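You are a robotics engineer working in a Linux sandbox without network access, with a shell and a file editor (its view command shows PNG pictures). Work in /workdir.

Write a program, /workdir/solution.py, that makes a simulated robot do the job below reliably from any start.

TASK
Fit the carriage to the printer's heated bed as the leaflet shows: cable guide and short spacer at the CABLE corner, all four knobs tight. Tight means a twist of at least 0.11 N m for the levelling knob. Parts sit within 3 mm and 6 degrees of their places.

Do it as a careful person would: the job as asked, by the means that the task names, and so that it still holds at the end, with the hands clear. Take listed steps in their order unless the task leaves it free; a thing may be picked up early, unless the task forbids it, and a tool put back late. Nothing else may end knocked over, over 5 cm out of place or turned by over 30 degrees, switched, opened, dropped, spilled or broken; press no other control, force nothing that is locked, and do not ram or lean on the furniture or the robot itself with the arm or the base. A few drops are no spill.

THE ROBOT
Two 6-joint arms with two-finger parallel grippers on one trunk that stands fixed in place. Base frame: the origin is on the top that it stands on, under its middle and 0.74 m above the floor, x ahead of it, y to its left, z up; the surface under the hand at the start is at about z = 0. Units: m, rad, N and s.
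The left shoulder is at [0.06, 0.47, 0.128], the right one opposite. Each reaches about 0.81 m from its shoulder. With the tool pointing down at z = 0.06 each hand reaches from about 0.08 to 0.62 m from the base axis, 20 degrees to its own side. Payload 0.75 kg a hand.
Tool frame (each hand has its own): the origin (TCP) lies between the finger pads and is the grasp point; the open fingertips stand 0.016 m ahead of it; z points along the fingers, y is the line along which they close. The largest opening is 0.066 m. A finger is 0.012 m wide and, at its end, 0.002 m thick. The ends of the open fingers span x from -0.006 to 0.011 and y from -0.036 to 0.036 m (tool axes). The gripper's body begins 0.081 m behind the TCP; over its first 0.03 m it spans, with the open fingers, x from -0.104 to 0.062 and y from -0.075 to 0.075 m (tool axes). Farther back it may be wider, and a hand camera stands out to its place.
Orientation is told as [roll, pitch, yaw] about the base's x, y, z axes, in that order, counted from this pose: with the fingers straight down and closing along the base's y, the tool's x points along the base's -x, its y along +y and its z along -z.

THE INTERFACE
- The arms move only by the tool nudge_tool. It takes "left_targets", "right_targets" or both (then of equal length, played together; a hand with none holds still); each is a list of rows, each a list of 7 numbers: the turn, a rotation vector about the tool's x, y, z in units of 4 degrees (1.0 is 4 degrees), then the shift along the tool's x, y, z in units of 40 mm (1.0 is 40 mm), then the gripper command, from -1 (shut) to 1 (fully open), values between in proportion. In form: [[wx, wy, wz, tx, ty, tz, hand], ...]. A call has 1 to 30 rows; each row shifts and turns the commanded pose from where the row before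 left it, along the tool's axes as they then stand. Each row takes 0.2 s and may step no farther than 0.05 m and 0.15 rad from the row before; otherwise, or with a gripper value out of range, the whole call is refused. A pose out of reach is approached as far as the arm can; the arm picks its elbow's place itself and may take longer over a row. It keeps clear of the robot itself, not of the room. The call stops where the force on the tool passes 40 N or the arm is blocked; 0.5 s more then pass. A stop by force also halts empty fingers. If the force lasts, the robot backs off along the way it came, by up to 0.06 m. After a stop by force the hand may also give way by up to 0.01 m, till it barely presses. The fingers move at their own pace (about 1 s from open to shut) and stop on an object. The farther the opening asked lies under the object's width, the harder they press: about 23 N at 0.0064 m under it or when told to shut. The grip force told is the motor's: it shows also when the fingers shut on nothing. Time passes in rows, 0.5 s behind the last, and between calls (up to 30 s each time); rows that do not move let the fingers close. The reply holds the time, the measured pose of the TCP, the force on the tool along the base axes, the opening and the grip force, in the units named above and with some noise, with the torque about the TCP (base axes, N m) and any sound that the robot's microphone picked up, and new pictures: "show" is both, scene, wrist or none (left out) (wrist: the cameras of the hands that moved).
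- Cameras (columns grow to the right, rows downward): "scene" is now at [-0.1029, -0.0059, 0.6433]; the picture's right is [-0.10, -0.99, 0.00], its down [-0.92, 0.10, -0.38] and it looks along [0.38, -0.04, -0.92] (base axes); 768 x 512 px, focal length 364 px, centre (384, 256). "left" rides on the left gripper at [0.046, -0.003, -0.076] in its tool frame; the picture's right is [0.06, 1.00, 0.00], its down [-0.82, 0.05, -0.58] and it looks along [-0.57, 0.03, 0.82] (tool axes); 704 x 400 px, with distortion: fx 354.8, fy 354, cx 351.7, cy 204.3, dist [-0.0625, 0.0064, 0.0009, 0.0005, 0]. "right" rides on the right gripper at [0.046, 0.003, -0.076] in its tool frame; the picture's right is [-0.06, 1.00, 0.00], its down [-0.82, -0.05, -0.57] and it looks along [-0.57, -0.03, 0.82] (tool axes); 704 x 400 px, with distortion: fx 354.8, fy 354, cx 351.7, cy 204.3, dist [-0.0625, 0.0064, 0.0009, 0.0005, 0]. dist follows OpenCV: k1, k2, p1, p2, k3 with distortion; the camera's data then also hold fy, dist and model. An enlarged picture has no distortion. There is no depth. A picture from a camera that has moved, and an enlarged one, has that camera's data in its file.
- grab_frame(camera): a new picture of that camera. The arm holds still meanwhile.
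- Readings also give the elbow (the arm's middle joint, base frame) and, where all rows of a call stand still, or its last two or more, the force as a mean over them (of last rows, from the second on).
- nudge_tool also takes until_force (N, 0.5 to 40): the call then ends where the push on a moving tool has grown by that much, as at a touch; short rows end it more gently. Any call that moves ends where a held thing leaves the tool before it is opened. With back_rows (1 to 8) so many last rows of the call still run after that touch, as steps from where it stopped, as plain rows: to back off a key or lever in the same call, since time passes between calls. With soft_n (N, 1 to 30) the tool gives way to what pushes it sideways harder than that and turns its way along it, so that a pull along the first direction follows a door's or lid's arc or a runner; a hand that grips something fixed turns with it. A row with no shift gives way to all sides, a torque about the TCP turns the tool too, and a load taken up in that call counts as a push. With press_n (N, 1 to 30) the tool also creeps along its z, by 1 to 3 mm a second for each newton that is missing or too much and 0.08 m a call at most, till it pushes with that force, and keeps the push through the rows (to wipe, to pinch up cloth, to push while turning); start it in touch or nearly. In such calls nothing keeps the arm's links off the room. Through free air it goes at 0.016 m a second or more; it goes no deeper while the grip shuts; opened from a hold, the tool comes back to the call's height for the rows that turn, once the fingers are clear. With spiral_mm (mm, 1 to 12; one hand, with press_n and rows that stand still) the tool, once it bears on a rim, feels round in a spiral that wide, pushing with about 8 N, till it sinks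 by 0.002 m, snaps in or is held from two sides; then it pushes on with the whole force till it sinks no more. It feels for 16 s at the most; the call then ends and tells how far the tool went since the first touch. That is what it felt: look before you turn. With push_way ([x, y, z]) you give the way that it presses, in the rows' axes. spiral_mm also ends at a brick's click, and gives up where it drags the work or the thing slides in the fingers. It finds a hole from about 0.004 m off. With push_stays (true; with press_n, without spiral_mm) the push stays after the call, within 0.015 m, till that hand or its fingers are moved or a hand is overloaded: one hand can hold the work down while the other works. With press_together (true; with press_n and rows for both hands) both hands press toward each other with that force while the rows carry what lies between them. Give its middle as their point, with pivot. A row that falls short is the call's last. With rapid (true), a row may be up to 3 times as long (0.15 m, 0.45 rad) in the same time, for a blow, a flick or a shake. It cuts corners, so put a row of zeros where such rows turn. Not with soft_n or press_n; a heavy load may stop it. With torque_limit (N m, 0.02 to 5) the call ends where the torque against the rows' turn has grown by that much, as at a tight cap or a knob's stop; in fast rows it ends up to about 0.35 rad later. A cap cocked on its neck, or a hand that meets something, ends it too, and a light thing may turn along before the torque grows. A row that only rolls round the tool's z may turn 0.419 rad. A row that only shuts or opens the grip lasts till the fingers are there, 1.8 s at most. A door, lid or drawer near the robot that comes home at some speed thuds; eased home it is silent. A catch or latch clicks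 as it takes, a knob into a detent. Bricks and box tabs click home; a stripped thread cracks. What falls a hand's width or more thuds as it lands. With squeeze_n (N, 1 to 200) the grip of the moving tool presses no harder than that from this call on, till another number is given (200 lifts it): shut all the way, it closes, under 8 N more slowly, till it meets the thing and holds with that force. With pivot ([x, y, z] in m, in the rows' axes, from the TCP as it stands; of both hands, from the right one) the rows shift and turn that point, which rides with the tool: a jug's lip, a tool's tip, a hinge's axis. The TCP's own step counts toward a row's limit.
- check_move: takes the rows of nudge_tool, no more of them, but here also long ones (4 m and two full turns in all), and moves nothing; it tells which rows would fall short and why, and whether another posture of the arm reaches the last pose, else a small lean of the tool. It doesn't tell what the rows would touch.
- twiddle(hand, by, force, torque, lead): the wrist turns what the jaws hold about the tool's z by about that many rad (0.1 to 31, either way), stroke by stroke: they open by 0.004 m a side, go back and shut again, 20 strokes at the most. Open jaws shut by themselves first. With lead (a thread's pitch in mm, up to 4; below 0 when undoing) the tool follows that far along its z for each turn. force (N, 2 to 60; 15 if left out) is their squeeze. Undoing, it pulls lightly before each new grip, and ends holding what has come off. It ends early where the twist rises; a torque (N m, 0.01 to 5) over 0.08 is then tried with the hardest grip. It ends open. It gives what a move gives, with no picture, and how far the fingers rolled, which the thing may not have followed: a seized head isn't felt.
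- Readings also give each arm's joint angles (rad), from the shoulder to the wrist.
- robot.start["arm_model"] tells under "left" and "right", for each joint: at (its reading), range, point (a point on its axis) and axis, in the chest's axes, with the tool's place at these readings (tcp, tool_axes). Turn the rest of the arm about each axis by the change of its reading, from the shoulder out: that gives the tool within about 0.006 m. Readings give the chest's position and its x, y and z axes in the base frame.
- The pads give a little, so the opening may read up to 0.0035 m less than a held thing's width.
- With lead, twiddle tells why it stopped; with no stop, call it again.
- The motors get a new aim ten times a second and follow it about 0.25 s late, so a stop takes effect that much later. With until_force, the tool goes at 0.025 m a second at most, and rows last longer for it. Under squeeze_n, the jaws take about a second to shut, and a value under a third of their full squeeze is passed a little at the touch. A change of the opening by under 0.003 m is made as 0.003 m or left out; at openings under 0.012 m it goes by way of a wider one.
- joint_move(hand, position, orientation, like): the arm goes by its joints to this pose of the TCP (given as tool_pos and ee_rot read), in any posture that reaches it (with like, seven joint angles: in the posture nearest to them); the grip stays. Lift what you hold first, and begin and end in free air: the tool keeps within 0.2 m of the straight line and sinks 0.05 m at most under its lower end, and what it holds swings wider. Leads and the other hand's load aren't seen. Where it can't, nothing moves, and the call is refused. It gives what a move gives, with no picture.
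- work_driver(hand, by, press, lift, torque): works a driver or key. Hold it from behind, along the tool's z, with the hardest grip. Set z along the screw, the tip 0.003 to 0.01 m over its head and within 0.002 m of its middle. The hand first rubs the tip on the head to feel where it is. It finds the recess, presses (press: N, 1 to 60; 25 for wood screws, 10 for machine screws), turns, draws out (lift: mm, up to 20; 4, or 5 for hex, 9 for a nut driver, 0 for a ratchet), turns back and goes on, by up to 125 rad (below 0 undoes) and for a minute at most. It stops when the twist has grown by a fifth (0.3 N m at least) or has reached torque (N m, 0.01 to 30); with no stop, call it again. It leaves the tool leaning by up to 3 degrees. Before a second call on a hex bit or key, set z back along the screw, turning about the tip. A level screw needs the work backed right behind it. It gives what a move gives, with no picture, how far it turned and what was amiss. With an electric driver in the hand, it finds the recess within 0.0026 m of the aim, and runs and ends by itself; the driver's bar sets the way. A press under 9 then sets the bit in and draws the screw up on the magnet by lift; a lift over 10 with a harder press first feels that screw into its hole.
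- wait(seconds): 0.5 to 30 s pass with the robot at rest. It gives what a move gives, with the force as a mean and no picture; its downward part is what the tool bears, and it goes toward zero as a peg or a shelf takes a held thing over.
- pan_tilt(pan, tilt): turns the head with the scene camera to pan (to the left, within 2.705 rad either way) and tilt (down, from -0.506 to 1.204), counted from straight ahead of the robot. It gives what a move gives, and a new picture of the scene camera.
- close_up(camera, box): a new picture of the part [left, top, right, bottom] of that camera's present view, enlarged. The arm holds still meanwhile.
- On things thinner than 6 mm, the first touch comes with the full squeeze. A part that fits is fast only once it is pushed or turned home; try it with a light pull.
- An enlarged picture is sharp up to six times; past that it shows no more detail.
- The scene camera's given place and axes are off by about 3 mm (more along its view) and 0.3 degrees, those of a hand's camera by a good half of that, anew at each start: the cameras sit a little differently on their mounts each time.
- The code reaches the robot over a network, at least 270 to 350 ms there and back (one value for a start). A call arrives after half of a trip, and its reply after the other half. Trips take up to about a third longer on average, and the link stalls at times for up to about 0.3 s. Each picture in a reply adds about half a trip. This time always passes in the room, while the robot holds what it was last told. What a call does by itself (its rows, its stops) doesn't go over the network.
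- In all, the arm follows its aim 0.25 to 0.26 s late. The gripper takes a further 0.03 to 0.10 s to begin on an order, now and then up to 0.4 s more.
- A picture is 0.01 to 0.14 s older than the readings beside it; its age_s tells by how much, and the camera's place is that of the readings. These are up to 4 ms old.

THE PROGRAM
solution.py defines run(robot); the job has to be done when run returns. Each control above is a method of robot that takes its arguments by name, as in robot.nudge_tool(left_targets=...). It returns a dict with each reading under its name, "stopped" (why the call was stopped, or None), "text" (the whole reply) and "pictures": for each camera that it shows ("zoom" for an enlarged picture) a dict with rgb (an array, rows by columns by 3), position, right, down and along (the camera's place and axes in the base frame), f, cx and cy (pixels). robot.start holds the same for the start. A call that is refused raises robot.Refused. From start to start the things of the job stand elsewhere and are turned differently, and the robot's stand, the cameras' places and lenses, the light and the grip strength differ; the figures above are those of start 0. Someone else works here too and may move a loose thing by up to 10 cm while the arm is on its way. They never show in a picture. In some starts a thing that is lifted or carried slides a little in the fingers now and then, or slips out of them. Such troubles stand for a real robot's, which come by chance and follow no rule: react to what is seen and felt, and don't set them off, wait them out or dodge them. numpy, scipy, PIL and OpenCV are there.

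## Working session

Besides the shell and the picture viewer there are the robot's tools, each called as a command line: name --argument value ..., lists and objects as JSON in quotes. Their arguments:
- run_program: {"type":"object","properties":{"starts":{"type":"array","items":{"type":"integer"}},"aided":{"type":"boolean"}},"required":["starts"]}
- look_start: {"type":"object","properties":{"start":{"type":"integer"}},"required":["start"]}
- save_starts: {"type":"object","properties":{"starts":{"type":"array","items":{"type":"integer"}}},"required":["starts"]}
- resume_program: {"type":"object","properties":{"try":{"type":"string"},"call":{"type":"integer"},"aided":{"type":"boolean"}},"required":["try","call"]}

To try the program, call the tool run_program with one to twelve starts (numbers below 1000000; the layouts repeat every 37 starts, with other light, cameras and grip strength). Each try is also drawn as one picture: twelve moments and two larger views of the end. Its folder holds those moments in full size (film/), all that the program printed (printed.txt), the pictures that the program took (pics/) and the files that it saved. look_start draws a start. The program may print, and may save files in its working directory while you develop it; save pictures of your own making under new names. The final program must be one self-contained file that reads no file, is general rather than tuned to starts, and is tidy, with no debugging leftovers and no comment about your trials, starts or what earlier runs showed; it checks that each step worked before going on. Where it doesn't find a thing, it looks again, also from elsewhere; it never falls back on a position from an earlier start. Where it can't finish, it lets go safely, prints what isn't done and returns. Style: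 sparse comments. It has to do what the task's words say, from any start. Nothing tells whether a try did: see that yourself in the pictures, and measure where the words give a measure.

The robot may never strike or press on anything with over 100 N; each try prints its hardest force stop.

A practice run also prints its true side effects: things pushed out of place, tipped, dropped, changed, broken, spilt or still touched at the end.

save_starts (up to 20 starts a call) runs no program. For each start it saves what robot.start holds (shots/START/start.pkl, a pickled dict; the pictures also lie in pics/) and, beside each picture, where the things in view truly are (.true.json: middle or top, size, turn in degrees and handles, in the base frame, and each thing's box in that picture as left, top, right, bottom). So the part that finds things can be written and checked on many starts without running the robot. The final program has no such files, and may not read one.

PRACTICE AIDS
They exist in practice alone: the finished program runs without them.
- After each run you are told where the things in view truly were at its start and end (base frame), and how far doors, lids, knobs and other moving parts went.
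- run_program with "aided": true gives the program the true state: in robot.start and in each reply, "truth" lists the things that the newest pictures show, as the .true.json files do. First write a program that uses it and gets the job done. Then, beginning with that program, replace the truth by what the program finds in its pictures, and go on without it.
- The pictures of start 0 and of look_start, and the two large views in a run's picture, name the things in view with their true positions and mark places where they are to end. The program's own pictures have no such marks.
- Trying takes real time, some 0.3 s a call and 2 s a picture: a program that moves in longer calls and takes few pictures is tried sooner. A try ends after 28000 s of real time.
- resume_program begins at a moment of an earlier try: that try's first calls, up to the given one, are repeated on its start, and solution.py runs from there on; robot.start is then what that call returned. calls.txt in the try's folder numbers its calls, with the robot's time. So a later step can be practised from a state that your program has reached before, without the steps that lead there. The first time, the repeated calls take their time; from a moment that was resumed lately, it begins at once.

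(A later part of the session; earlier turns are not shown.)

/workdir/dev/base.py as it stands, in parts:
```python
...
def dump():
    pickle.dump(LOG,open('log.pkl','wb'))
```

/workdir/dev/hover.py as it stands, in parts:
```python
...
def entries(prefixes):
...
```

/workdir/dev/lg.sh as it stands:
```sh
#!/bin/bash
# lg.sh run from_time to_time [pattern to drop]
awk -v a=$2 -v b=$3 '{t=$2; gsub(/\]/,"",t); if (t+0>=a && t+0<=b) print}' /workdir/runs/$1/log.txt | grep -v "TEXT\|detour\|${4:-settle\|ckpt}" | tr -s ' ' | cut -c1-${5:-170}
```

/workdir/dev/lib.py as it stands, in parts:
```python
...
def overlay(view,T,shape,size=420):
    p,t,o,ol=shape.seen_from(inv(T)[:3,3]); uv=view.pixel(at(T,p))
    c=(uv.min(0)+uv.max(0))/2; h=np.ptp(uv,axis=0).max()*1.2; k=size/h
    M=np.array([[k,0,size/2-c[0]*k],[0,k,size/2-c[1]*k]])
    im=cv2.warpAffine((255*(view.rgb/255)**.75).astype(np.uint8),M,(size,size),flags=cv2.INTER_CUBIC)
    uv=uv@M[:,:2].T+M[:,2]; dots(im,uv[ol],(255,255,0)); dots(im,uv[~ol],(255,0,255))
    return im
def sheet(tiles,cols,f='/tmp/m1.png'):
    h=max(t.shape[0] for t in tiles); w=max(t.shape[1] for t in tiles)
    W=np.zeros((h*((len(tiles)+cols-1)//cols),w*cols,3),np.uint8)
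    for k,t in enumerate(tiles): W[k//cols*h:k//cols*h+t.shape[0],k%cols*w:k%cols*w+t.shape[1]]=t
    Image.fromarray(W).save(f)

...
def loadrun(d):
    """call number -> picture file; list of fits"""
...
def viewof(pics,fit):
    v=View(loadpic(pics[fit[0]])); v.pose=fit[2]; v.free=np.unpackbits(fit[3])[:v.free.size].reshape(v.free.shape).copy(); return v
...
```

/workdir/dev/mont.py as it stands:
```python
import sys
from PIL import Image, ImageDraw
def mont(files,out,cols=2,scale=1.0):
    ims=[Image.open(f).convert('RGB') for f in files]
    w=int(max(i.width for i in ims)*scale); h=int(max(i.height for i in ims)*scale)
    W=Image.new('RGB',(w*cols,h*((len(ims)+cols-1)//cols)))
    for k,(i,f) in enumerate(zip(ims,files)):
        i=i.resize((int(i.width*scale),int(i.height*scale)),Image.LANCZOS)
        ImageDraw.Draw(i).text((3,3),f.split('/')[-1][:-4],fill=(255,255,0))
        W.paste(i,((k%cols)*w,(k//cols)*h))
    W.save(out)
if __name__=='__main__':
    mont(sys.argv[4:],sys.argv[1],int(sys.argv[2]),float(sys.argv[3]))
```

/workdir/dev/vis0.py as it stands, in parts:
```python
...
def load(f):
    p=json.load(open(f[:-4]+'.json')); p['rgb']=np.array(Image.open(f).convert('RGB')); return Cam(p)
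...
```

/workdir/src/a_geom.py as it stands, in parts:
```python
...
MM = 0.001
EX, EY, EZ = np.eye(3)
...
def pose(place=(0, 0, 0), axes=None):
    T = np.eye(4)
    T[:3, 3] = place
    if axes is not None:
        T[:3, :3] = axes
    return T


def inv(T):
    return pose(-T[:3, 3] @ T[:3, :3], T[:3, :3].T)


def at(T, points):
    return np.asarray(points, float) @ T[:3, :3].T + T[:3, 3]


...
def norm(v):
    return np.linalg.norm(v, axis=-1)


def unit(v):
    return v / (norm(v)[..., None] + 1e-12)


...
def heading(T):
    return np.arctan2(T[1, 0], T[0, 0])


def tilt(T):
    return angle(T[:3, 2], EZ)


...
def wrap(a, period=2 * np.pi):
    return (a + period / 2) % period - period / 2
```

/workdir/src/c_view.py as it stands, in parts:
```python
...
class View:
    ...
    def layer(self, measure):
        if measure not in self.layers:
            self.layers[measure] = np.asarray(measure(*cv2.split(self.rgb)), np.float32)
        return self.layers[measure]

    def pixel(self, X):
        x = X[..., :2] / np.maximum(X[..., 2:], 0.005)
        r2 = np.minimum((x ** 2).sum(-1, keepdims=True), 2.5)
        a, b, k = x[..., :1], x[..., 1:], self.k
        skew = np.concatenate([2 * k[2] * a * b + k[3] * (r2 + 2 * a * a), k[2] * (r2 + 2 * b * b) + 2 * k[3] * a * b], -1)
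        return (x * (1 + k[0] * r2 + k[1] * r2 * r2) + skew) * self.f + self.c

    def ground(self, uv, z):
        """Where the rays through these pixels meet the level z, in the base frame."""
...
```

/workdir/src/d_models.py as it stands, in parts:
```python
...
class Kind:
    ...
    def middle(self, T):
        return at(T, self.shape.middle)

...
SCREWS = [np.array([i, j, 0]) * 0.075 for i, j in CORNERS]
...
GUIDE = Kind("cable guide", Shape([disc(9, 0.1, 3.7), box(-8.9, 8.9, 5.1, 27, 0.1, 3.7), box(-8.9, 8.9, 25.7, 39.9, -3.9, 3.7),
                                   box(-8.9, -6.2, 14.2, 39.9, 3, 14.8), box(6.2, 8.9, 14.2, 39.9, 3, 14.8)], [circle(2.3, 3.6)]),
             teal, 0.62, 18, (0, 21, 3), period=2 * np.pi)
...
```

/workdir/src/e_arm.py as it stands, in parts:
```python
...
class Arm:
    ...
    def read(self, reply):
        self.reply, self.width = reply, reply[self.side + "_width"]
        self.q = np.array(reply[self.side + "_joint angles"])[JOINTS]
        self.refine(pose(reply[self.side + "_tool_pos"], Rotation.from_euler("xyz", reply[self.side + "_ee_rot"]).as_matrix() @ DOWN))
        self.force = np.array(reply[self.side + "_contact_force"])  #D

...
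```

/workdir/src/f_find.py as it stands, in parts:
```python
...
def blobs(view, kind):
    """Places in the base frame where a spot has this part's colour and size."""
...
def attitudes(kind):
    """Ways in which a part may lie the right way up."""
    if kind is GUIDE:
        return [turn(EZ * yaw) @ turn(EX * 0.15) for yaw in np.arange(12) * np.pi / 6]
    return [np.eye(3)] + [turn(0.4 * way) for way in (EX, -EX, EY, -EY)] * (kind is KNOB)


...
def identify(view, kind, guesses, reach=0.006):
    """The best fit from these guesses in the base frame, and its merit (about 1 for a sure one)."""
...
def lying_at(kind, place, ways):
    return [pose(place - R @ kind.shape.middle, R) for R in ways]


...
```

```bash
cd /workdir && cat dev/lib.py; cat > /tmp/g.py <<'E'
exec(open('/workdir/dev/lib.py').read())
pics,fits=loadrun('019_start79')
for f in fits:
    if f[1].startswith('lost'):
        v=viewof(pics,f); pl=blobs(v,GUIDE)
        gs=[g for p in pl for g in lying_at(GUIDE,p,attitudes(GUIDE))]
        T,m=identify(v,GUIDE,gs); out=[f"{m:.2f} z{T[2,3]*1e3:.0f} t{np.degrees(tilt(T)):.0f}"]
        for _ in range(3):
            T,m=identify(v,GUIDE,[T],0.004); out.append(f"{m:.2f} z{T[2,3]*1e3:.0f} t{np.degrees(tilt(T)):.0f}")
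        print(f[0],np.round(pl,3),out, heading(T))
E
python3 /tmp/g.py
```

```text
import os
os.environ['OPENBLAS_NUM_THREADS']='1'
import sys,pickle,glob,json,time
exec(''.join(open(f).read() for f in sorted(glob.glob('/workdir/src/[a-y]_*.py'))))
from PIL import Image
np.set_printoptions(precision=3,suppress=True,linewidth=200)
def toolof(r,s): return pose(r[s+'_tool_pos'],Rotation.from_euler('xyz',r[s+'_ee_rot']).as_matrix()@DOWN)
def loadpic(f):
    p=json.load(open(f[:-4]+'.json')); p['rgb']=np.array(Image.open(f).convert('RGB')); return p
def dots(im,uv,c,r=9):
    for u in uv: cv2.circle(im,tuple(np.round(np.clip(u,-1e4,1e4)*8).astype(int)),r,c,-1,cv2.LINE_AA,3)
def overlay(view,T,shape,size=420):
    p,t,o,ol=shape.seen_from(inv(T)[:3,3]); uv=view.pixel(at(T,p))
    c=(uv.min(0)+uv.max(0))/2; h=np.ptp(uv,axis=0).max()*1.2; k=size/h
    M=np.array([[k,0,size/2-c[0]*k],[0,k,size/2-c[1]*k]])
    im=cv2.warpAffine((255*(view.rgb/255)**.75).astype(np.uint8),M,(size,size),flags=cv2.INTER_CUBIC)
    uv=uv@M[:,:2].T+M[:,2]; dots(im,uv[ol],(255,255,0)); dots(im,uv[~ol],(255,0,255))
    return im
def sheet(tiles,cols,f='/tmp/m1.png'):
    h=max(t.shape[0] for t in tiles); w=max(t.shape[1] for t in tiles)
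    W=np.zeros((h*((len(tiles)+cols-1)//cols),w*cols,3),np.uint8)
    for k,t in enumerate(tiles): W[k//cols*h:k//cols*h+t.shape[0],k%cols*w:k%cols*w+t.shape[1]]=t
    Image.fromarray(W).save(f)

def note(*a,**k): pass
def note_reply(*a,**k): pass
def note_view(*a,**k): pass

def loadrun(d):
    """call number -> picture file; list of fits"""
    d='/workdir/runs/'+d
    calls=[l.split() for l in open(d+'/calls.txt')]
    nums=[int(c[0]) for c in calls if c[-1] in('close_up','grab_frame','pan_tilt')]
    fs=sorted((f for f in glob.glob(d+'/pics/*.png') if not os.path.basename(f).startswith('000_')),key=lambda f:int(os.path.basename(f).split('_')[0]))
    pics=dict(zip(nums[::-1],fs[::-1])); fits=[]
    with open(d+'/fits.pkl','rb') as f:
        while True:
            try: fits.append(pickle.load(f))
            except EOFError: break
    return pics,fits
def viewof(pics,fit):
    v=View(loadpic(pics[fit[0]])); v.pose=fit[2]; v.free=np.unpackbits(fit[3])[:v.free.size].reshape(v.free.shape).copy(); return v
KINDS={k.name:k for k in(GUIDE,SHORT,LONG,CARRIAGE,KNOB)}
29 [[0.324 0.442 0.014]] ['0.58 z0 t12', '0.63 z-5 t7', '1.01 z3 t17', '1.01 z3 t17'] -2.7414850930377352
39 [[0.323 0.442 0.014]] ['0.56 z10 t16', '0.46 z13 t12', '0.47 z13 t12', '0.47 z13 t12'] -2.689412769748054
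82 [[0.323 0.442 0.014]] ['0.55 z11 t14', '0.42 z16 t11', '0.46 z13 t11', '0.47 z12 t11'] -2.639806214253972
125 [[0.324 0.442 0.014]] ['0.56 z10 t15', '0.50 z14 t14', '0.50 z16 t15', '0.47 z22 t25'] -2.7797697116308546
168 [[0.324 0.443 0.014]] ['0.54 z8 t14', '0.45 z12 t14', '0.44 z12 t14', '0.44 z12 t14'] -2.7172587996326847
211 [[0.324 0.442 0.014]] ['0.55 z8 t15', '0.47 z13 t16', '0.50 z14 t20', '0.43 z22 t28'] -2.7878666674285015
254 [[0.323 0.442 0.014]] ['0.58 z-4 t25', '0.60 z-5 t24', '0.59 z-5 t24', '0.60 z-5 t24'] 0.3159580220058119
```

```bash
cd /workdir && cat > /tmp/g.py <<'E'
exec(open('/workdir/dev/lib.py').read())
pics,fits=loadrun('019_start79')
good=[f for f in fits if f[0]==351][0]; TT=good[2]@good[5][1]; print(TT[:3,3],heading(TT),GUIDE.middle(TT),TT[:3,2])
tiles=[]
for f in fits:
    if f[1].startswith('lost') and f[0] in(39,254):
        v=viewof(pics,f); pl=blobs(v,GUIDE)
        gs=[g for p in pl for g in lying_at(GUIDE,p,attitudes(GUIDE))]
        res=[identify(v,GUIDE,[g]) for g in gs]
        print([f"{heading(g):.1f}>{heading(T):.1f}:{m:.2f}" for g,(T,m) in zip(gs,res)])
        print(identify(v,GUIDE,[TT])[1])
        g=min(gs,key=lambda g:abs(wrap(heading(g)-heading(TT))))
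        tiles+=[overlay(v,inv(v.pose)@g,GUIDE.shape),overlay(v,inv(v.pose)@identify(v,GUIDE,[g])[0],GUIDE.shape),overlay(v,inv(v.pose)@TT,GUIDE.shape)]
        v.rgb=np.dstack([v.layer(teal)]*3)*255; tiles+=[overlay(v,inv(v.pose)@TT,GUIDE.shape)]
sheet([cv2.resize(t,(300,300)) for t in tiles],4)
E
python3 /tmp/g.py
```

```text
[0.315 0.461 0.003] -2.7495994292521355 [0.322 0.449 0.012] [-0.001  0.291  0.957]
['0.0>0.1:0.47', '0.5>0.2:0.44', '1.0>1.1:0.30', '1.6>1.6:0.33', '2.1>2.1:0.31', '2.6>2.9:0.51', '3.1>-2.9:0.52', '-2.6>-2.7:0.56', '-2.1>-1.9:0.36', '-1.6>-1.4:0.15', '-1.0>-1.1:0.26', '-0.5>-0.4:0.45']
1.0106206605986439
['0.0>0.1:0.50', '0.5>0.3:0.58', '1.0>1.0:0.29', '1.6>1.5:0.36', '2.1>2.1:0.29', '2.6>2.9:0.52', '3.1>-2.9:0.56', '-2.6>-2.7:0.54', '-2.1>-1.8:0.30', '-1.6>-1.4:0.15', '-1.0>-1.1:0.27', '-0.5>-0.4:0.47']
1.0108879490545046
```

View /tmp/m1.png

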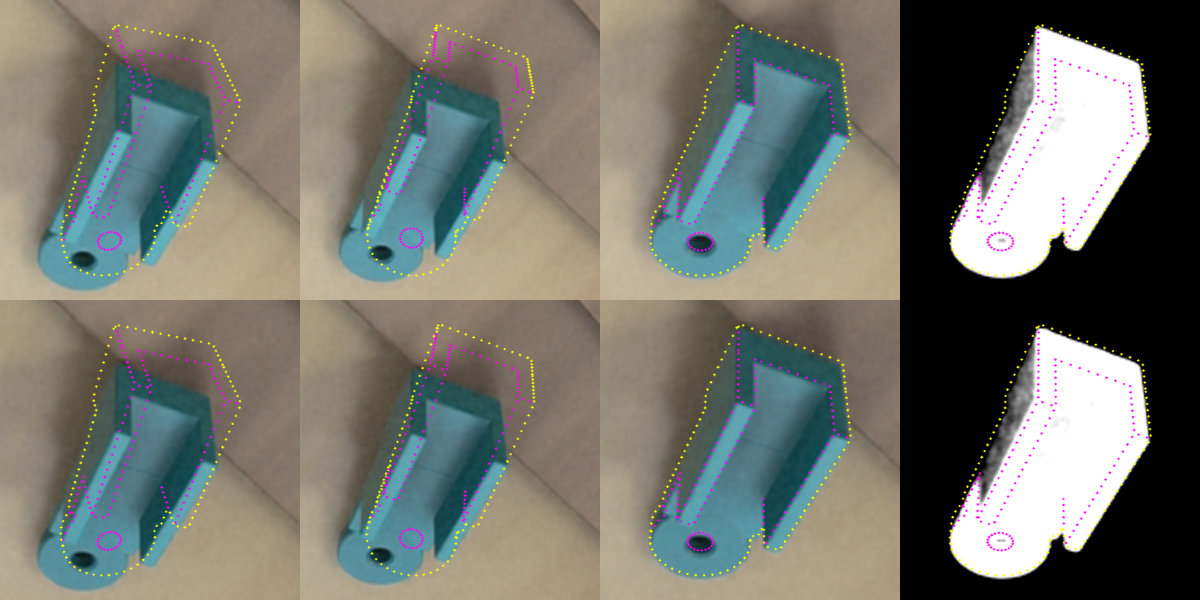

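```bash
cd /workdir && cat src/b_shapes.py | sed -n 25,69p; grep -n "\.middle" src/*.py | wc -l; cat > /tmp/g.py <<'E'
exec(open('/workdir/dev/lib.py').read())
rows=[]
for run in sorted(os.listdir('/workdir/runs')):
    if not run.startswith(('018','019')): continue
    try: pics,fits=loadrun(run)
    except Exception: continue
    for f in fits:
        if f[1]=='spot' and f[5][0]=='cable guide':
            v=viewof(pics,f); T=f[2]@f[5][1]
            if v.f[0]>700: continue
            pl=[p for p in blobs(v,GUIDE) if norm(p-GUIDE.middle(T))<0.03]
            if pl:
                # blob ray meets the guide's own z=5 plane
                u=v.pixel(at(inv(v.pose),pl[0])); P=v.ground(u,GUIDE.middle(T)[2])
                rows.append(at(inv(T),P)*1e3)
r=np.array(rows); print(len(r),GUIDE.shape.middle*1e3,r.mean(0),r.std(0),r.min(0),r.max(0))
E
python3 /tmp/g.py
```

```text
    def __init__(self, solids, rims=(), step=1.5):
        edges, planes, self.first, self.corners = [], [], [], []

        def edge(a, b, n1, n2, smooth=False):
            count = max(1, round(norm(b - a) / MM / step))
            edges.extend(np.r_[a + (b - a) * (k + 0.5) / count, unit(b - a), n1, n2, smooth] for k in range(count))

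        for low, high in solids:
            low, high = low * MM, high * MM
            normals = unit(np.cross(np.roll(low, -1, 0) - low, high - low) / MM ** 2)
            self.first.append(len(planes))
            self.corners.append(np.vstack([low, high]))
            planes += [np.r_[n, n @ p] for n, p in zip([*normals, EZ, -EZ], [*low, high[0], low[0]])]
            for i, n in enumerate(normals):
                j = (i + 1) % len(low)
                edge(high[i], high[j], n, EZ)
                edge(low[i], low[j], n, -EZ)
                edge(low[i], high[i], n, normals[i - 1], len(low) > 8)
        self.planes, edges = np.array(planes), np.array(edges)
        p, n1, n2 = edges[:, :3], edges[:, 6:9], edges[:, 9:12]
        edges = list(edges[np.minimum(self.distance(p + (0.5 * n1 - 0.15 * n2) * MM), self.distance(p + (0.5 * n2 - 0.15 * n1) * MM)) > 0])
        for rim in rims:
            for a, b in zip(rim * MM, np.roll(rim, -1, 0) * MM):
                edge(a, b, 2 * EZ, 2 * EZ)
        self.edges = np.array(edges)
        self.hull = np.vstack(self.corners)
        self.middle = (self.hull.min(0) + self.hull.max(0)) / 2
        self.radius = norm(self.hull - self.middle).max()

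    def distance(self, points):
        return np.maximum.reduceat(points @ self.planes[:, :3].T - self.planes[:, 3], self.first, 1).min(1)

    def seen_from(self, eye):
        """Visible edge points, their tangents and outward directions, and whether they lie on the outline."""
        p, t, n1, n2, smooth = np.split(self.edges, [3, 6, 9, 12], 1)
        f1, f2 = ((eye - p) * n1).sum(1) > 0, ((eye - p) * n2).sum(1) > 0
        keep = (f1 != f2) | (f1 & f2 & (smooth[:, 0] == 0))
        p, t, out = p[keep], t[keep], (n1 + n2)[keep]
        slope = (p + 0.28 * MM * out - eye) @ self.planes[:, :3].T + 1e-12
        reach = (self.planes[:, 3] - self.planes[:, :3] @ eye) / slope
        enter = np.maximum.reduceat(np.where(slope < 0, reach, -np.inf), self.first, 1)
        hit = enter < np.minimum.reduceat(np.where(slope > 0, reach, np.inf), self.first, 1)
        shown = ~(hit & (enter < 1)).any(1)
        return p[shown], t[shown], unit(out[shown]), ~hit.any(1)[shown]

20
102 [ 0.   15.45  5.45] [ 0.042 19.532  5.001] [0.253 3.661 0.722] [-1.017  7.743  3.397] [ 0.845 24.162  7.674]
```

```bash
cd /workdir && cat > /tmp/g.py <<'E'
exec(open('/workdir/dev/lib.py').read())
res=[]
for run in sorted(os.listdir('/workdir/runs')):
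    if not run.startswith(('017','018','019')): continue
    try: pics,fits=loadrun(run)
    except Exception: continue
    seen=0
    for f in fits:
        if (f[1]=='spot' and f[5][0]=='cable guide' and seen<1) or (f[1].startswith('lost') and run in('019_start79','019_start20') and f[0]<130):
            v=viewof(pics,f); seen+=f[1]=='spot'
            pl=blobs(v,GUIDE)[:1]
            if not pl: continue
            out=[]
            for sh,reach in (0,.006),(4,.006),(0,.009),(4,.009):
                gs=[g@pose((0,-sh*MM,0)) for p in pl for g in lying_at(GUIDE,p,attitudes(GUIDE))]
                out.append(identify(v,GUIDE,gs,reach)[1])
            res.append(out)
            if min(out)<0.85: print(run,f[0],np.round(out,2))
r=np.array(res); print(len(r),(r>0.85).mean(0),r.mean(0))
E
time python3 /tmp/g.py
```

```text
017_start11 27 [0.8  1.06 0.96 1.06]
017_start3 27 [0.84 1.04 1.05 1.04]
017_start4 28 [0.99 0.68 0.97 0.8 ]
017_start7 28 [0.74 0.97 0.96 0.97]
017_start8 28 [0.78 0.99 0.99 0.99]
018_start12 29 [0.78 1.05 1.05 1.05]
018_start15 28 [0.82 0.97 0.97 0.97]
018_start16 29 [0.68 1.06 1.06 1.06]
018_start3 28 [0.84 1.06 1.05 1.05]
018_start38 28 [0.63 0.98 0.98 0.98]
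018_start49 28 [0.83 1.04 1.04 1.04]
019_start20 39 [0.71 1.04 1.04 1.04]
019_start23 28 [1.01 0.76 1.01 1.01]
019_start24 28 [0.82 1.05 1.05 1.05]
019_start26 29 [0.79 1.03 1.03 1.03]
019_start75 29 [0.71 0.99 0.99 0.99]
019_start79 29 [0.58 1.01 1.01 1.01]
019_start79 39 [0.56 1.01 1.01 1.01]
019_start79 82 [0.55 1.01 1.01 1.01]
019_start79 125 [0.56 1.02 1.02 1.02]
019_start79 297 [0.69 1.02 1.02 1.02]
39 [0.513 0.949 1.    0.974] [0.872 1.009 1.021 1.019]
real	0m40.408s
user	0m39.961s
sys	0m0.141s
```

```bash
cd /workdir && python3 -c "
import json,glob
f=sorted(glob.glob('shots/4/**/*scene*.true.json',recursive=True))[0]; d=json.load(open(f)); print(type(d)); 
for t in (d if isinstance(d,list) else d.get('things',d)): print(str(t)[:260])
" | head -8; cat dev/knobstats.py | head -40; python3 dev/knobstats.py 018,019 | tail -30
```

```text
<class 'dict'>
{'name': 'heated bed', 'centre': [0.325, -0.08, 0.019], 'size': [0.2, 0.2, 0.038], 'yaw': -90.0, 'tilt': 0, 'foot_top_z': [0.0, 0.038], 'box': [301, 145, 421, 248]}
{'name': 'cable guide', 'centre': [0.378, 0.274, 0.016], 'size': [0.018, 0.049, 0.019], 'yaw': -35.0, 'tilt': 24, 'foot_top_z': [0.0, 0.032], 'box': [161, 199, 188, 215]}
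{'name': 'short spacer', 'centre': [0.33, 0.24, 0.015], 'size': [0.016, 0.015, 0.014], 'yaw': -90.0, 'tilt': 0, 'foot_top_z': [0.008, 0.022], 'box': [190, 220, 201, 230]}
{'name': 'long spacer', 'centre': [0.33, 0.188, 0.017], 'size': [0.016, 0.015, 0.018], 'yaw': -90.0, 'tilt': 0, 'foot_top_z': [0.008, 0.026], 'box': [216, 212, 228, 224]}
{'name': 'long spacer', 'centre': [0.299, 0.166, 0.017], 'size': [0.016, 0.015, 0.018], 'yaw': -10.0, 'tilt': 0, 'foot_top_z': [0.008, 0.026], 'box': [230, 223, 241, 235]}
{'name': 'long spacer', 'centre': [0.306, 0.044, 0.009], 'size': [0.016, 0.015, 0.018], 'yaw': 79.0, 'tilt': 0, 'foot_top_z': [0.0, 0.018], 'box': [294, 208, 304, 219]}
{'name': 'bed carriage', 'centre': [0.268, -0.334, 0.018], 'size': [0.168, 0.168, 0.02], 'yaw': 177.0, 'tilt': 0, 'foot_top_z': [0.008, 0.028], 'box': [437, 148, 541, 230]}
exec(open('/workdir/dev/lib.py').read())
import re,collections
rows=[]
for run in sorted(os.listdir('/workdir/runs')):
    if not run.startswith(tuple(sys.argv[1].split(','))): continue
    try: pics,fits=loadrun(run)
    except Exception: continue
    side=None; n=0; agreed=None
    for l in open(f'/workdir/runs/{run}/log.txt'):
        m=re.search(r'knob by (left|right)',l)
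        if m: side=m[1][0].upper(); n=0
        m=re.search(r'sight bed 1 1 \[(.*?)\]',l)
        if m: agreed=np.array(m[1].split(),float)
        m=re.match(r'\[(\d+) (\d+)\]\s+entry knob short (\S+) at \[(.*?)\]',l)
        if m and float(m[3])<9:
            call=int(m[1]); n+=1
            b=[f for f in fits if f[0]<call and f[1]=='bed'][-1]; h=[f for f in fits if f[0]<call and f[1]=='held'][-1]
            B=b[2]@b[4]; K=h[2]@h[5][1]; k=np.argmin([norm(at(B,s)[:2]-K[:2,3]) for s in SCREWS])
            fwd=unit(h[2][:3,2]*[1,1,0]); inward=unit((B[:3,3]-at(B,SCREWS[k]))*[1,1,0])
            ang=np.degrees(np.arctan2(np.cross(fwd,inward)[2],fwd@inward))
            o=B[:3,:3]@np.r_[np.array(m[4].split(),float)[:2],0]
            sh=np.array([.06,.47 if side=='L' else -.47]); 
            rows.append((run,side,k,n,ang,float(m[3]),o@fwd,o@np.cross(EZ,fwd),norm(K[:2,3]-sh),agreed))
pickle.dump(rows,open('/tmp/rows.pkl','wb'))
G=collections.defaultdict(list)
for r in rows: G[r[1],r[2],int(round(abs(r[4])/90))*90].append(r)
for key in sorted(G):
    g=G[key]; ok=[r for r in g if r[5]<2.5]; first=[r for r in g if r[3]==1]
    e=np.array([r[6:8] for r in ok]) if ok else np.zeros((1,2))
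    print(key,'n',len(g),'first ok',sum(r[5]<2.5 for r in first),'/',len(first),'err fwd,left',e.mean(0).round(2),e.std(0).round(2),'d',np.round([min(r[8] for r in g),max(r[8] for r in g)],2),np.mean([r[9] for r in g],0).round(2))
('L', np.int64(0), 0) n 18 first ok 18 / 18 err fwd,left [-0.06 -0.05] [0.24 0.31] d [0.44 0.55] [0.89 0.62 0.69 0.39 0.79]
('L', np.int64(0), 180) n 2 first ok 2 / 2 err fwd,left [-0.2  -0.58] [0.26 0.01] d [0.44 0.48] [0.73 0.29 0.   0.36 0.76]
('L', np.int64(2), 0) n 5 first ok 2 / 3 err fwd,left [ 1.23 -0.06] [0.15 0.62] d [0.51 0.52] [0.87 0.79 0.87 0.   0.73]
('L', np.int64(2), 180) n 12 first ok 12 / 12 err fwd,left [-0.04 -0.02] [0.34 0.26] d [0.52 0.56] [0.8  0.74 0.62 0.   0.74]
('L', np.int64(3), 0) n 20 first ok 20 / 20 err fwd,left [-0.03  0.47] [0.51 0.47] d [0.37 0.52] [0.88 0.79 0.75 0.   0.78]
('L', np.int64(3), 180) n 1 first ok 1 / 1 err fwd,left [-0.46  0.67] [0. 0.] d [0.4 0.4] [0.73 0.75 0.29 0.   0.9 ]
('R', np.int64(0), 0) n 2 first ok 2 / 2 err fwd,left [ 0.38 -0.1 ] [0.29 0.15] d [0.45 0.56] [0.77 0.84 0.9  0.28 0.72]
('R', np.int64(0), 180) n 17 first ok 0 / 5 err fwd,left [-0.23  0.84] [0. 0.] d [0.56 0.57] [0.76 0.51 0.23 0.22 0.74]
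('R', np.int64(1), 0) n 24 first ok 18 / 21 err fwd,left [0.23 0.04] [0.41 0.46] d [0.37 0.55] [0.88 0.82 0.84 0.   0.81]
('R', np.int64(1), 180) n 2 first ok 0 / 1 err fwd,left [ 0.18 -0.  ] [0. 0.] d [0.44 0.44] [0.76 0.79 0.57 0.   0.69]
('R', np.int64(2), 0) n 14 first ok 7 / 10 err fwd,left [-0.04 -0.32] [0.96 1.48] d [0.35 0.42] [0.88 0.82 0.81 0.   0.8 ]
('R', np.int64(3), 180) n 3 first ok 1 / 3 err fwd,left [0.05 0.36] [0. 0.] d [0.56 0.58] [0.77 0.82 0.53 0.   0.68]
```

```bash
cd /workdir && sh dev/lg.sh 019_start41 1040 1320 'ckpt\|settle\|slide\| at \[0' 150 | head -80
```

```text
[562 1040] sight held 0.82 moved [0.29 0.1 0.22] [ 0.06 -0.12 -0. ] width 0.0388
[562 1040] rest 0.71 of 12 [-0.07 0. 0. ]
[565 1047] sight held 0.80 moved [-0.15 0.05 -0.09] [0.09 0.09 0. ] width 0.0386
[566 1047] sight bed 1 1 [0.89 0.7 0.94 0.38 0.67] moved [ 2.23 2.78 -0.25] [-0.18 -0.12 -0.37]
[575 1071] spot knob 1.02 [307.5 -14.51 6.36] tilt 0.4 moved [1.64 2.82 2.65]
[575 1071] knob by right cost 0.06 lean 0.00 direct True
[580 1081] spot knob 0.88 [307.82 -14.61 5.3 ] tilt 0.5 moved [ 0.33 -0.01 -1.16]
[580 1081] pick miss [-0.98 -0.01 16.56]
[584 1088] gripped 0.0378 held [ 0. 0. 16.18] tilt 0.0
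[586 1090] sight held 0.82 moved [ 0.19 -0.06 0.41] [-0.32 -0.27 -0. ] width 0.0378
[589 1096] sight held 0.83 moved [-0.02 -0.01 0.04] [ 0.06 0.09 -0. ] width 0.0378
[590 1096] sight bed 1 1 [0.79 0.38 0.17 0.13 0.85] moved [-8.46 4.52 0.88] [0.61 0.11 0.72]
[595 1108] sight held 0.84 moved [-0.01 -0.01 0. ] [ 0.06 -0.01 0. ] width 0.0378
[595 1108] line up 0 miss [ 0.37 -0.16 -0.06] [ 0.02 -0.02 0.06]
[597 1112] entry knob short 5.6 at [-0.28 2.07 5.56 12.21 2.12 0.07]
[599 1113] sight held 0.60 moved [-0.42 -0.01 1.2 ] [ 0.03 2.38 -0.01] width 0.0378
[602 1118] sight held 0.80 moved [ 1.4 0.02 -1.56] [ 0.11 3.26 -0.01] width 0.0378
[603 1118] sight bed 1 1 [0.73 0.29 0. 0.29 0.83] moved [ 0.05 -0.47 0.32] [-0.19 0.21 0.09]
[608 1129] sight held 0.79 moved [ 0.26 -0.01 -0.34] [-0.01 0.49 0. ] width 0.0378
[608 1129] line up 0 miss [-0.34 -0.27 1.21] [-0.56 -0.08 -0.08]
[610 1133] entry knob short 6.3 at [-0.69 1.4 6.26 3.21 0.18 -0.13]
[612 1135] sight held 0.84 moved [ 0.41 -0.01 -0.18] [ 0.12 2.29 -0.02] width 0.0378
[615 1140] sight held 0.84 moved [ 0.15 -0.02 -0.16] [ 0.07 0.3 -0.01] width 0.0378
[616 1140] sight bed 1 1 [0.72 0.38 0. 0.22 0.76] moved [ 0.65 -0.3 -0.24] [-0.17 -0. 0.05]
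[621 1151] sight held 0.84 moved [ 0.02 0.02 -0.06] [-0.08 0.03 0.01] width 0.0378
[621 1151] line up 0 miss [ 0.17 -0.39 0.55] [ 0.09 0.12 -0.06]
[623 1154] entry knob short 6.1 at [-0.46 0.37 6.12 6.73 2.07 -1.49]
[625 1156] sight held 0.87 moved [ 0.08 0.01 -0.03] [ 0.02 0.52 -0. ] width 0.0378
[628 1161] sight held 0.85 moved [ 0.03 -0.02 0.02] [ 0.1 0.06 -0.02] width 0.0378
[629 1161] sight bed 1 1 [0.73 0.29 0. 0. 0.76] moved [-0.98 0.34 -0.14] [ 0.12 -0.02 0.12]
[633 1169] sight held 0.87 moved [ 0.01 0.01 -0.06] [-0.07 0.02 0.01] width 0.0378
[633 1169] line up 0 miss [-0.41 0.24 0.82] [ 0.15 -0.05 -0.13]
[635 1173] entry knob short 6.7 at [-0.18 2.83 6.72 12.06 3. -1.17]
[637 1174] sight held 0.87 moved [ 0.39 0. -0.08] [ 0.1 3.06 -0.01] width 0.0378
[637 1174] TROUBLE the knob has tipped in the fingers
[642 1184] bed [ 0.3 -0.09 0. -0. -0. -1.57] [0.97 0.94 0.98 0. 0.75]
[644 1184] rest 1.17 of 12 [-0.07 0. 0. ]
[654 1210] spot knob 0.91 [302.66 -12.09 6.95] tilt 0.3 moved [-0.73 1.95 2.95]
[654 1210] knob by right cost 0.13 lean 0.00 direct True
[658 1221] spot knob 0.88 [302.56 -13.1 5.29] tilt 0.8 moved [-0.16 -0.91 -1.38]
[658 1221] pick miss [ 1.96 -0.54 19.24]
[660 1224] spot knob 0.87 [302.86 -13.17 5.66] tilt 0.6 moved [0.34 0.11 0.23]
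[660 1224] pick miss [ 0.11 -0.63 16.73]
[663 1230] gripped 0.0385 held [-1.72 0. 14.21] tilt 0.4
[665 1232] sight held 0.82 moved [0.27 0.06 0.85] [-0.23 -0.3 -0. ] width 0.0385
[668 1238] sight held 0.84 moved [ 0.12 0.02 -0.09] [-0.03 0.48 -0. ] width 0.0384
[669 1238] sight bed 1 1 [0.76 0.69 0.29 0.33 0.81] moved [-5.4 7.65 -0.07] [0.32 0.12 0.43]
[677 1258] sight held 0.80 moved [-0.03 0.02 -0.01] [-0.04 -0.03 -0. ] width 0.0384
[677 1258] line up 0 miss [0.3 0.77 0.21] [-0.17 -0.07 0.08]
[679 1262] entry knob short 6.0 at [ 0.25 -2.66 6.07 -15.35 3.26 1.44]
[681 1263] sight held 0.86 moved [ 1.1 -0. -0.94] [ 0.38 9.9 -0.05] width 0.038
[684 1269] sight held 0.86 moved [-0.02 -0.01 0.03] [ 0.03 -0.04 -0.01] width 0.038
[685 1269] sight bed 1 1 [0.79 0.5 0. 0.12 0.76] moved [ 0.84 -0.85 -0.08] [-0.18 0.15 0.09]
[690 1280] sight held 0.88 moved [ 0.06 0.02 -0.09] [-0.05 0.07 0.01] width 0.038
[690 1280] line up 0 miss [ 0.52 -0.16 -0.69] [-0.03 -0.02 0.11]
[692 1283] entry knob short 5.4 at [-0.13 -0.25 5.42 -7.99 2.57 0.88]
[694 1285] sight held 0.85 moved [ 0.7 -0.1 -0.96] [ 0.08 -1.54 -0.01] width 0.0379
[697 1290] sight held 0.84 moved [-0.15 -0.02 0.21] [ 0.03 -0.21 -0. ] width 0.0379
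[698 1290] sight bed 1 1 [0.71 0.33 0. 0.12 0.77] moved [ 1.02 -0.92 0.19] [-0.04 0.03 0.02]
[701 1296] sight held 0.87 moved [-0.02 0.01 0.02] [-0.07 -0.03 0.01] width 0.0379
[701 1296] line up 0 miss [0.25 0.35 0.85] [-0.29 0.1 0.16]
[703 1300] entry knob short 5.3 at [ -1.81 -3.43 5.39 -23.22 8.38 3.63]
[705 1301] sight held 0.92 moved [ 1.63 -0.05 -1.75] [ 0.45 10.02 -0.04] width 0.0378
[705 1301] TROUBLE the knob has tipped in the fingers
[710 1310] bed [ 0.3 -0.09 0. -0.01 -0. -1.57] [0.97 0.93 0.98 0. 0.75]
[712 1310] rest 1.60 of 12 [0.07 0. 0. ]
```

```bash
cd /workdir/runs/019_start41/ov && python3 /workdir/dev/mont.py /tmp/m.png 2 1.0 0590_bed.jpg 0595_held.jpg 0603_bed.jpg 0669_bed.jpg
```

```text
(no output)
```

View /tmp/m.png

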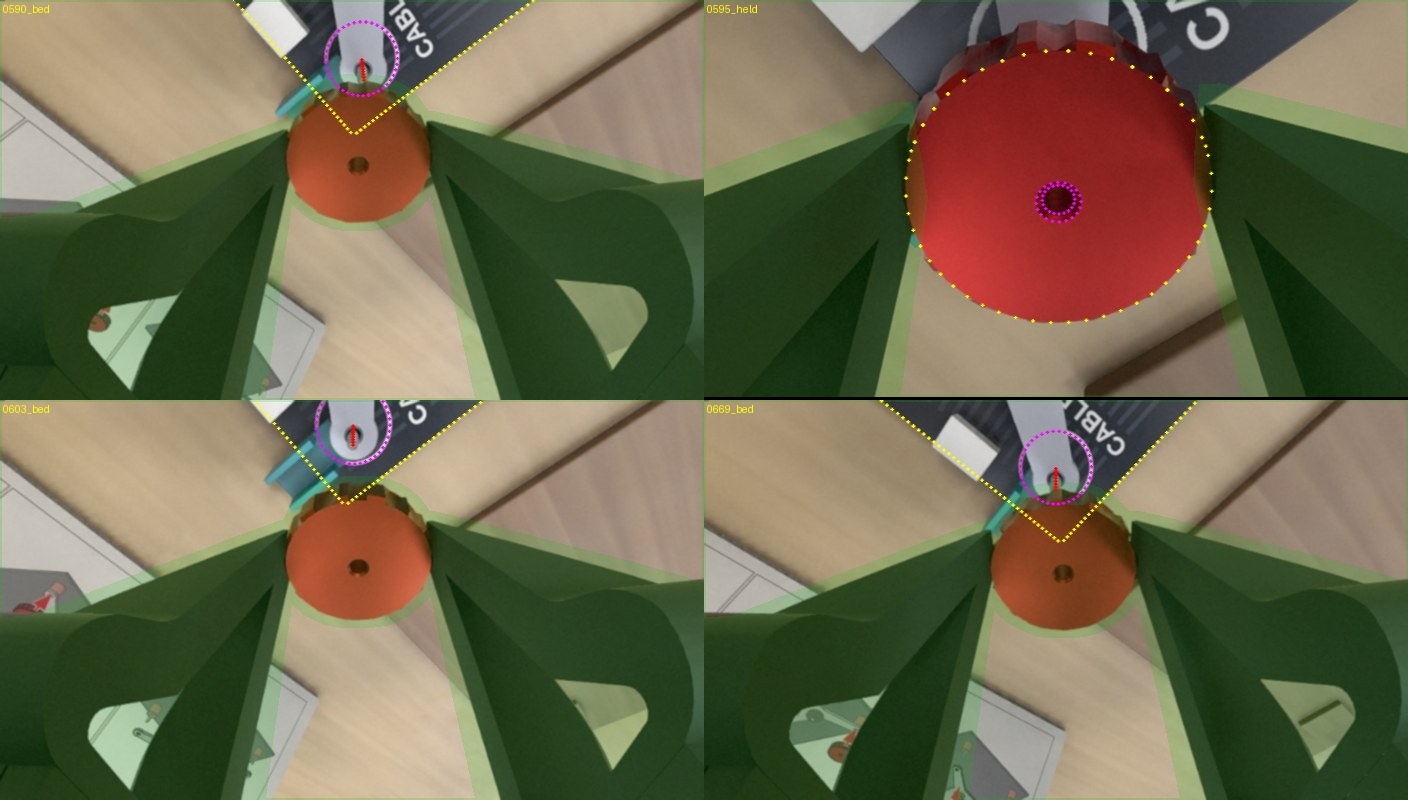

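```bash
cd /workdir && cat > /tmp/k.py <<'E'
import pickle,numpy as np,collections
rows=pickle.load(open('/tmp/rows.pkl','rb'))
G=collections.defaultdict(list)
for r in rows: G[r[0]].append(r)
for run,g in G.items():
    print(run[4:].replace('start',''),' '.join(f"{r[1]}{r[2]}/{abs(r[4]):.0f}/{r[8]*100:.0f}:"+(f"({r[6]:.1f},{r[7]:.1f})" if r[5]<2.5 else 'X') if r[3]==1 else (f"({r[6]:.1f},{r[7]:.1f})" if r[5]<2.5 else 'X') for r in g))
E
python3 /tmp/k.py; grep -h "cal right" runs/019_start{41,51,75,79,20,21}/log.txt | awk 'NR%3==0' | tr -s ' ' | cut -c1-140
```

```text
0 L0/178/44:(-0.5,-0.6) L2/178/55:(0.3,0.2) L3/6/41:(-0.7,0.2) R1/7/46:(0.0,0.1)
12 L0/4/44:(-0.0,0.5) L2/171/54:(-0.2,-0.6) L3/2/40:(0.2,0.2) R1/2/48:(0.3,0.2)
13 L0/8/44:(-0.4,-0.1) L2/176/53:(-0.2,-0.2) L3/2/39:(0.6,0.3) R1/3/48:(-0.0,0.4)
15 L0/14/45:(-0.3,-0.2) L2/176/55:(-0.5,-0.0) L3/2/41:(0.5,1.0) R1/9/46:(1.0,0.3)
16 L0/22/51:(-0.2,-0.4) R2/7/40:(0.3,0.4) L3/7/45:(-0.3,0.7) R1/1/47:(0.1,0.1)
17 L0/9/47:(-0.0,0.3) R2/7/38:(-0.5,0.4) L3/8/43:(-0.0,0.9) R1/14/44:(-0.1,-0.5)
3 L0/13/46:(0.4,0.3) L2/166/53:(0.5,0.5) L3/3/38:(-0.3,0.3) R1/8/49:X (0.7,-1.0)
37 L0/38/44:(-0.5,-0.1) L2/171/55:(-0.2,-0.1) L3/176/40:(-0.5,0.7) R1/3/46:(-0.3,-0.4)
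38 L0/177/48:(0.1,-0.6) L2/172/54:(-0.1,0.4) L3/8/41:(0.6,0.6) R1/6/54:(0.8,-0.3)
4 R0/174/56:X X X X X R0/166/56:X X R0/137/56:X X (-0.2,0.8) R2/7/35:X X (-1.4,0.8) L3/3/52:(0.8,0.1) R1/177/44:X (0.2,-0.0)
49 L0/34/44:(0.3,-0.2) R2/3/42:(0.6,-0.2) L3/17/37:(0.1,-0.7) R1/16/45:(0.5,-0.0)
20 L0/9/45:(-0.2,0.0) L2/171/54:(0.0,-0.2) L3/2/39:(-0.7,0.6) R1/8/47:(0.6,-0.1)
21 L0/9/51:(0.1,0.3) R2/2/40:(-0.4,1.2) L3/2/43:(0.8,1.1) R1/4/45:X (0.1,0.2)
22 L0/13/44:(-0.1,-0.1) L2/21/52:(1.0,0.8) L3/7/38:(-0.4,1.1) R1/7/48:(-0.2,0.4)
23 L0/14/52:(-0.2,-0.2) R2/7/39:(1.2,-0.1) L3/7/44:(-0.9,-0.0) R1/9/45:(0.5,-0.1)
24 L0/4/44:(-0.1,-0.8) L2/37/52:(1.2,-0.5) L3/2/38:(-0.5,0.5) R1/9/46:(-0.2,-0.5)
25 L0/4/44:(0.2,0.1) L2/162/52:(-0.3,-0.1) L3/7/37:(0.0,-0.3) R1/4/48:X (0.5,0.9)
26 L0/22/55:(0.1,-0.0) R2/4/41:(0.7,0.2) L3/4/46:(-0.1,0.7) R1/9/47:(0.6,0.8)
40 L0/8/46:(-0.1,-0.2) L2/166/53:(-0.3,-0.1) L3/2/39:(0.1,0.6) R1/13/48:(0.2,-0.4)
41 R0/174/56:X X X X R0/176/57:X X X R0/28/56:(0.1,-0.2) R2/7/35:X R2/24/36:X X (0.8,-4.0) R2/4/36:(-1.7,-1.6)
51 R0/13/45:(0.7,0.1) L2/2/51:X X (1.4,-0.5) R3/154/58:X R3/174/56:X R3/168/56:(0.1,0.4) R1/11/37:(0.3,0.0)
75 L0/7/47:(0.2,-0.2) L2/167/56:(0.7,0.1) L3/7/41:(-0.6,1.0) R1/14/53:(-0.1,0.0)
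79 L0/3/44:(-0.3,0.0) L2/171/52:(-0.1,-0.1) L3/2/37:(0.1,0.8) R1/8/55:(-0.7,0.7)
[16 30] cal right [0.94 0.92 0.99 0. 0. ] bias [ 1.7 -0.12 0.22 -2.02 -3.28 0.9 ] bed [-2.76 6.65 7.3 ] cost 9.1
[16 30] cal right [0.93 0.92 0.98 0.81 0. ] bias [-1.47 -0.24 -0.07 3.83 -1.56 -0.79] bed [-0.84 -3.55 1.71] cost 4.0
[16 32] cal right [0.93 0.91 0.99 0. 0. ] bias [ 1.53 0.89 -0.38 -5.12 0.34 3.65] bed [ 3.87 -1.24 -0.69] cost 9.3
[16 32] cal right [0.91 0.92 0.99 0. 0. ] bias [ 0.33 0.3 -0.4 -1.81 1. -2.95] bed [-1.74 0.34 -2.8 ] cost 7.9
[16 29] cal right [0.88 0.91 0.99 0.65 0. ] bias [-1.26 0.03 -0.12 4.2 -0.18 -0.43] bed [-1.5 0.75 4.01] cost 7.4
[16 30] cal right [0.92 0.89 0.97 0.68 0. ] bias [ 0.77 0.49 -0.04 -3.99 1.5 -2.43] bed [0.37 0.88 0.96] cost 3.6
```

```bash
cd /workdir && cat > /tmp/k.py <<'E'
__name__='x'
exec(open('/workdir/dev/hover.py').read())
rows=[]
for e in entries(('017','018','019')):
    if e['short']>2.5: continue
    B,K,k,h,b=e['B'],e['K'],e['k'],e['h'],e['b']
    fwd=unit(h[2][:3,2]*[1,1,0]); ax=np.array([fwd,np.cross(EZ,fwd)]); inward=unit((B[:3,3]-at(B,SCREWS[k]))*[1,1,0])
    # knob yaw frame unknown: 'at' is in the seat's frame; seat yaw ~ knob's yaw
    o=K[:3,:3]@np.r_[e['at'][:2],0]; o2=B[:3,:3]@np.r_[e['at'][:2],0]
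    sh=np.array([.06,.47 if e['side']=='L' else -.47,0]); rad=unit((K[:3,3]-sh)*[1,1,0]); rx=np.array([rad,np.cross(EZ,rad)])
    mv=(h[2][:3,3]-b[2][:3,3])*1e3
    rows.append(dict(o=o,o2=o2,n=B[:3,2],ax=ax,rx=rx,view=fwd@inward,side=e['side'],k=k,mv=mv,z=at(B,SCREWS[k])[2]*1e3,yaw=wrap(heading(K)-heading(B))))
pickle.dump(rows,open('/tmp/r2.pkl','wb'))
print(len(rows),'yaw',np.round([r['yaw'] for r in rows][:20],2))
for name in 'ax','rx':
  for sel in 0,1:
    R=[r for r in rows if (r['view']>0)!=sel]
    o=np.array([r[name]@r['o'] for r in R]); n=np.array([r[name]@r['n']*42 for r in R])
    print(name,'view',sel*180,len(R),'err',o.mean(0),o.std(0),'tilt*42',n.mean(0),n.std(0),'corr',[round(np.corrcoef(o[:,i],n[:,i])[0,1],2) for i in(0,1)],'slope',[round(np.polyfit(n[:,i],o[:,i],1)[0],2) for i in(0,1)])
E
python3 /tmp/k.py
```

```text
129 yaw [ 0.26 -1.83 -0.53  2.36 -0.    2.88  1.31  2.09  0.26  2.62 -1.31 -0.79  0.78  0.78  1.3   2.88  0.78 -0.    0.26  0.78]
ax view 0 104 err [-0.3   -0.092] [0.681 0.444] tilt*42 [-0.003  0.017] [0.143 0.111] corr [np.float64(0.04), np.float64(-0.09)] slope [np.float64(0.21), np.float64(-0.36)]
ax view 180 25 err [-0.147 -0.   ] [0.338 0.372] tilt*42 [ 0.051 -0.123] [0.114 0.175] corr [np.float64(0.19), np.float64(0.25)] slope [np.float64(0.58), np.float64(0.53)]
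rx view 0 104 err [-0.16  -0.231] [0.623 0.541] tilt*42 [-0.052 -0.009] [0.114 0.132] corr [np.float64(-0.16), np.float64(0.0)] slope [np.float64(-0.9), np.float64(0.01)]
rx view 180 25 err [-0.083 -0.02 ] [0.416 0.306] tilt*42 [-0.135 -0.089] [0.106 0.155] corr [np.float64(0.16), np.float64(-0.08)] slope [np.float64(0.65), np.float64(-0.16)]
```

```bash
cd /workdir && cat > /tmp/k.py <<'E'
__name__='x'
exec(open('/workdir/dev/hover.py').read())
G=collections.defaultdict(list)
for e in entries(('018','019')):
    B,K,k,h,b=e['B'],e['K'],e['k'],e['h'],e['b']
    fwd=unit(h[2][:3,2]*[1,1,0]); ax=np.array([fwd,np.cross(EZ,fwd)]); inward=unit((B[:3,3]-at(B,SCREWS[k]))*[1,1,0])
    o=ax@K[:3,:3]@np.r_[e['at'][:2],0]
    pre=ax@(K[:3,3]-at(B,SCREWS[k]))*1e3
    t=np.degrees(np.arccos(-h[5][1][2,2]))  # knob axis vs camera axis
    G[e['run']].append((f" {e['side']}{k}{'^' if fwd@inward>0 else 'v'}" if e['n']==1 else '')+(f"({o[0]:.1f},{o[1]:.1f})" if e['short']<2.5 else f"X[{o[0]:.1f},{o[1]:.1f}]")+f"{t:.0f}")
for r,g in G.items(): print(r[9:],''.join(g))
E
python3 /tmp/k.py
```

```text
0  L0v(-0.4,0.6)35 L2v(0.1,0.3)35 L3^(-0.4,-0.6)35 R1^(0.1,-0.1)34
12  L0^(-0.1,0.5)37 L2v(-0.2,-0.6)35 L3^(-0.3,0.1)35 R1^(-0.4,-0.1)34
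13  L0^(-0.4,-0.1)35 L2v(-0.1,-0.3)35 L3^(-0.6,-0.3)35 R1^(-0.1,-0.4)34
15  L0^(-0.0,-0.4)35 L2v(-0.5,-0.1)35 L3^(-1.1,-0.1)35 R1^(-1.0,-0.3)35
16  L0^(0.0,-0.5)35 R2^(-0.0,0.5)35 L3^(-0.3,-0.7)35 R1^(-0.2,0.0)36
17  L0^(-0.0,0.3)35 R2^(-0.7,-0.0)34 L3^(-0.4,-0.8)35 R1^(-0.5,0.2)35
3  L0^(0.1,0.6)35 L2v(-0.0,0.6)35 L3^(-0.2,-0.3)35 R1^X[0.1,0.1]35(-0.7,1.0)35
37  L0^(-0.4,-0.3)35 L2v(0.0,-0.2)34 L3v(-0.8,0.2)36 R1^(-0.1,0.5)35
38  L0v(-0.6,0.1)35 L2v(-0.1,0.4)35 L3^(-0.3,-0.8)35 R1^(-0.3,0.8)35
4  R0vX[3.0,0.3]35X[3.9,0.2]41X[0.3,-0.5]44X[2.0,0.8]46X[3.9,0.1]46 R0vX[1.6,0.4]35X[3.6,1.1]46 R0vX[0.7,1.7]35X[0.1,-0.1]37(-0.4,-0.8)38 R2^X[1.1,-0.2]35X[2.6,1.3]40(-1.5,-0.4)46 L3^(-0.5,-0.6)35 R1vX[-0.7,0.4]35(0.2,-0.0)33
49  L0^(0.4,0.1)34 R2^(-0.6,0.1)35 L3^(-0.7,0.3)35 R1^(-0.5,0.1)34
20  L0^(-0.2,0.0)35 L2v(0.1,-0.1)35 L3^(-0.8,-0.3)36 R1^(-0.3,0.6)34
21  L0^(0.1,0.3)35 R2^(-1.3,0.2)35 L3^(-1.3,0.5)35 R1^X[0.3,-0.8]35(-0.2,0.1)35
22  L0^(-0.0,-0.1)35 L2^(-1.3,-0.2)38 L3^(-0.5,-1.0)35 R1^(0.2,-0.4)35
23  L0^(0.0,-0.3)35 R2^(-1.2,0.4)34 L3^(-0.2,-0.9)35 R1^(-0.2,0.5)35
24  L0^(0.1,-0.8)35 L2^(-1.3,0.2)35 L3^(-0.2,-0.7)35 R1^(0.2,0.5)35
25  L0^(0.2,0.2)35 L2v(-0.2,-0.2)35 L3^(0.3,-0.0)35 R1^X[-0.4,-0.7]35(-1.0,0.2)39
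26  L0^(0.1,-0.1)35 R2^(-0.6,-0.3)35 L3^(-0.7,-0.2)35 R1^(-1.0,0.2)35
40  L0^(-0.2,-0.2)35 L2v(-0.1,-0.3)35 L3^(-0.6,-0.3)35 R1^(0.2,0.4)35
41  R0vX[2.1,0.1]35X[1.5,0.5]41X[0.4,0.4]44X[2.8,-0.2]44 R0vX[2.1,1.7]35X[0.3,0.0]45X[3.9,0.3]43 R0^(0.2,-0.2)34 R2^X[3.6,0.2]35 R2^X[0.6,-0.2]35X[0.4,2.0]38(4.0,-0.2)35 R2^(2.3,-0.1)35
51  R0^(-0.4,-0.5)35 L2^X[1.5,-0.6]35X[0.5,-0.2]40(-1.5,0.1)44 R3vX[3.0,0.1]34 R3vX[2.5,-0.2]35 R3v(-0.3,0.2)42 R1^(-0.2,-0.3)34
75  L0^(0.2,-0.2)35 L2v(0.5,0.6)35 L3^(-1.1,-0.4)35 R1^(-0.0,0.1)35
79  L0^(-0.3,-0.1)35 L2v(-0.1,-0.1)35 L3^(-0.7,-0.3)35 R1^(-1.0,-0.2)35
```

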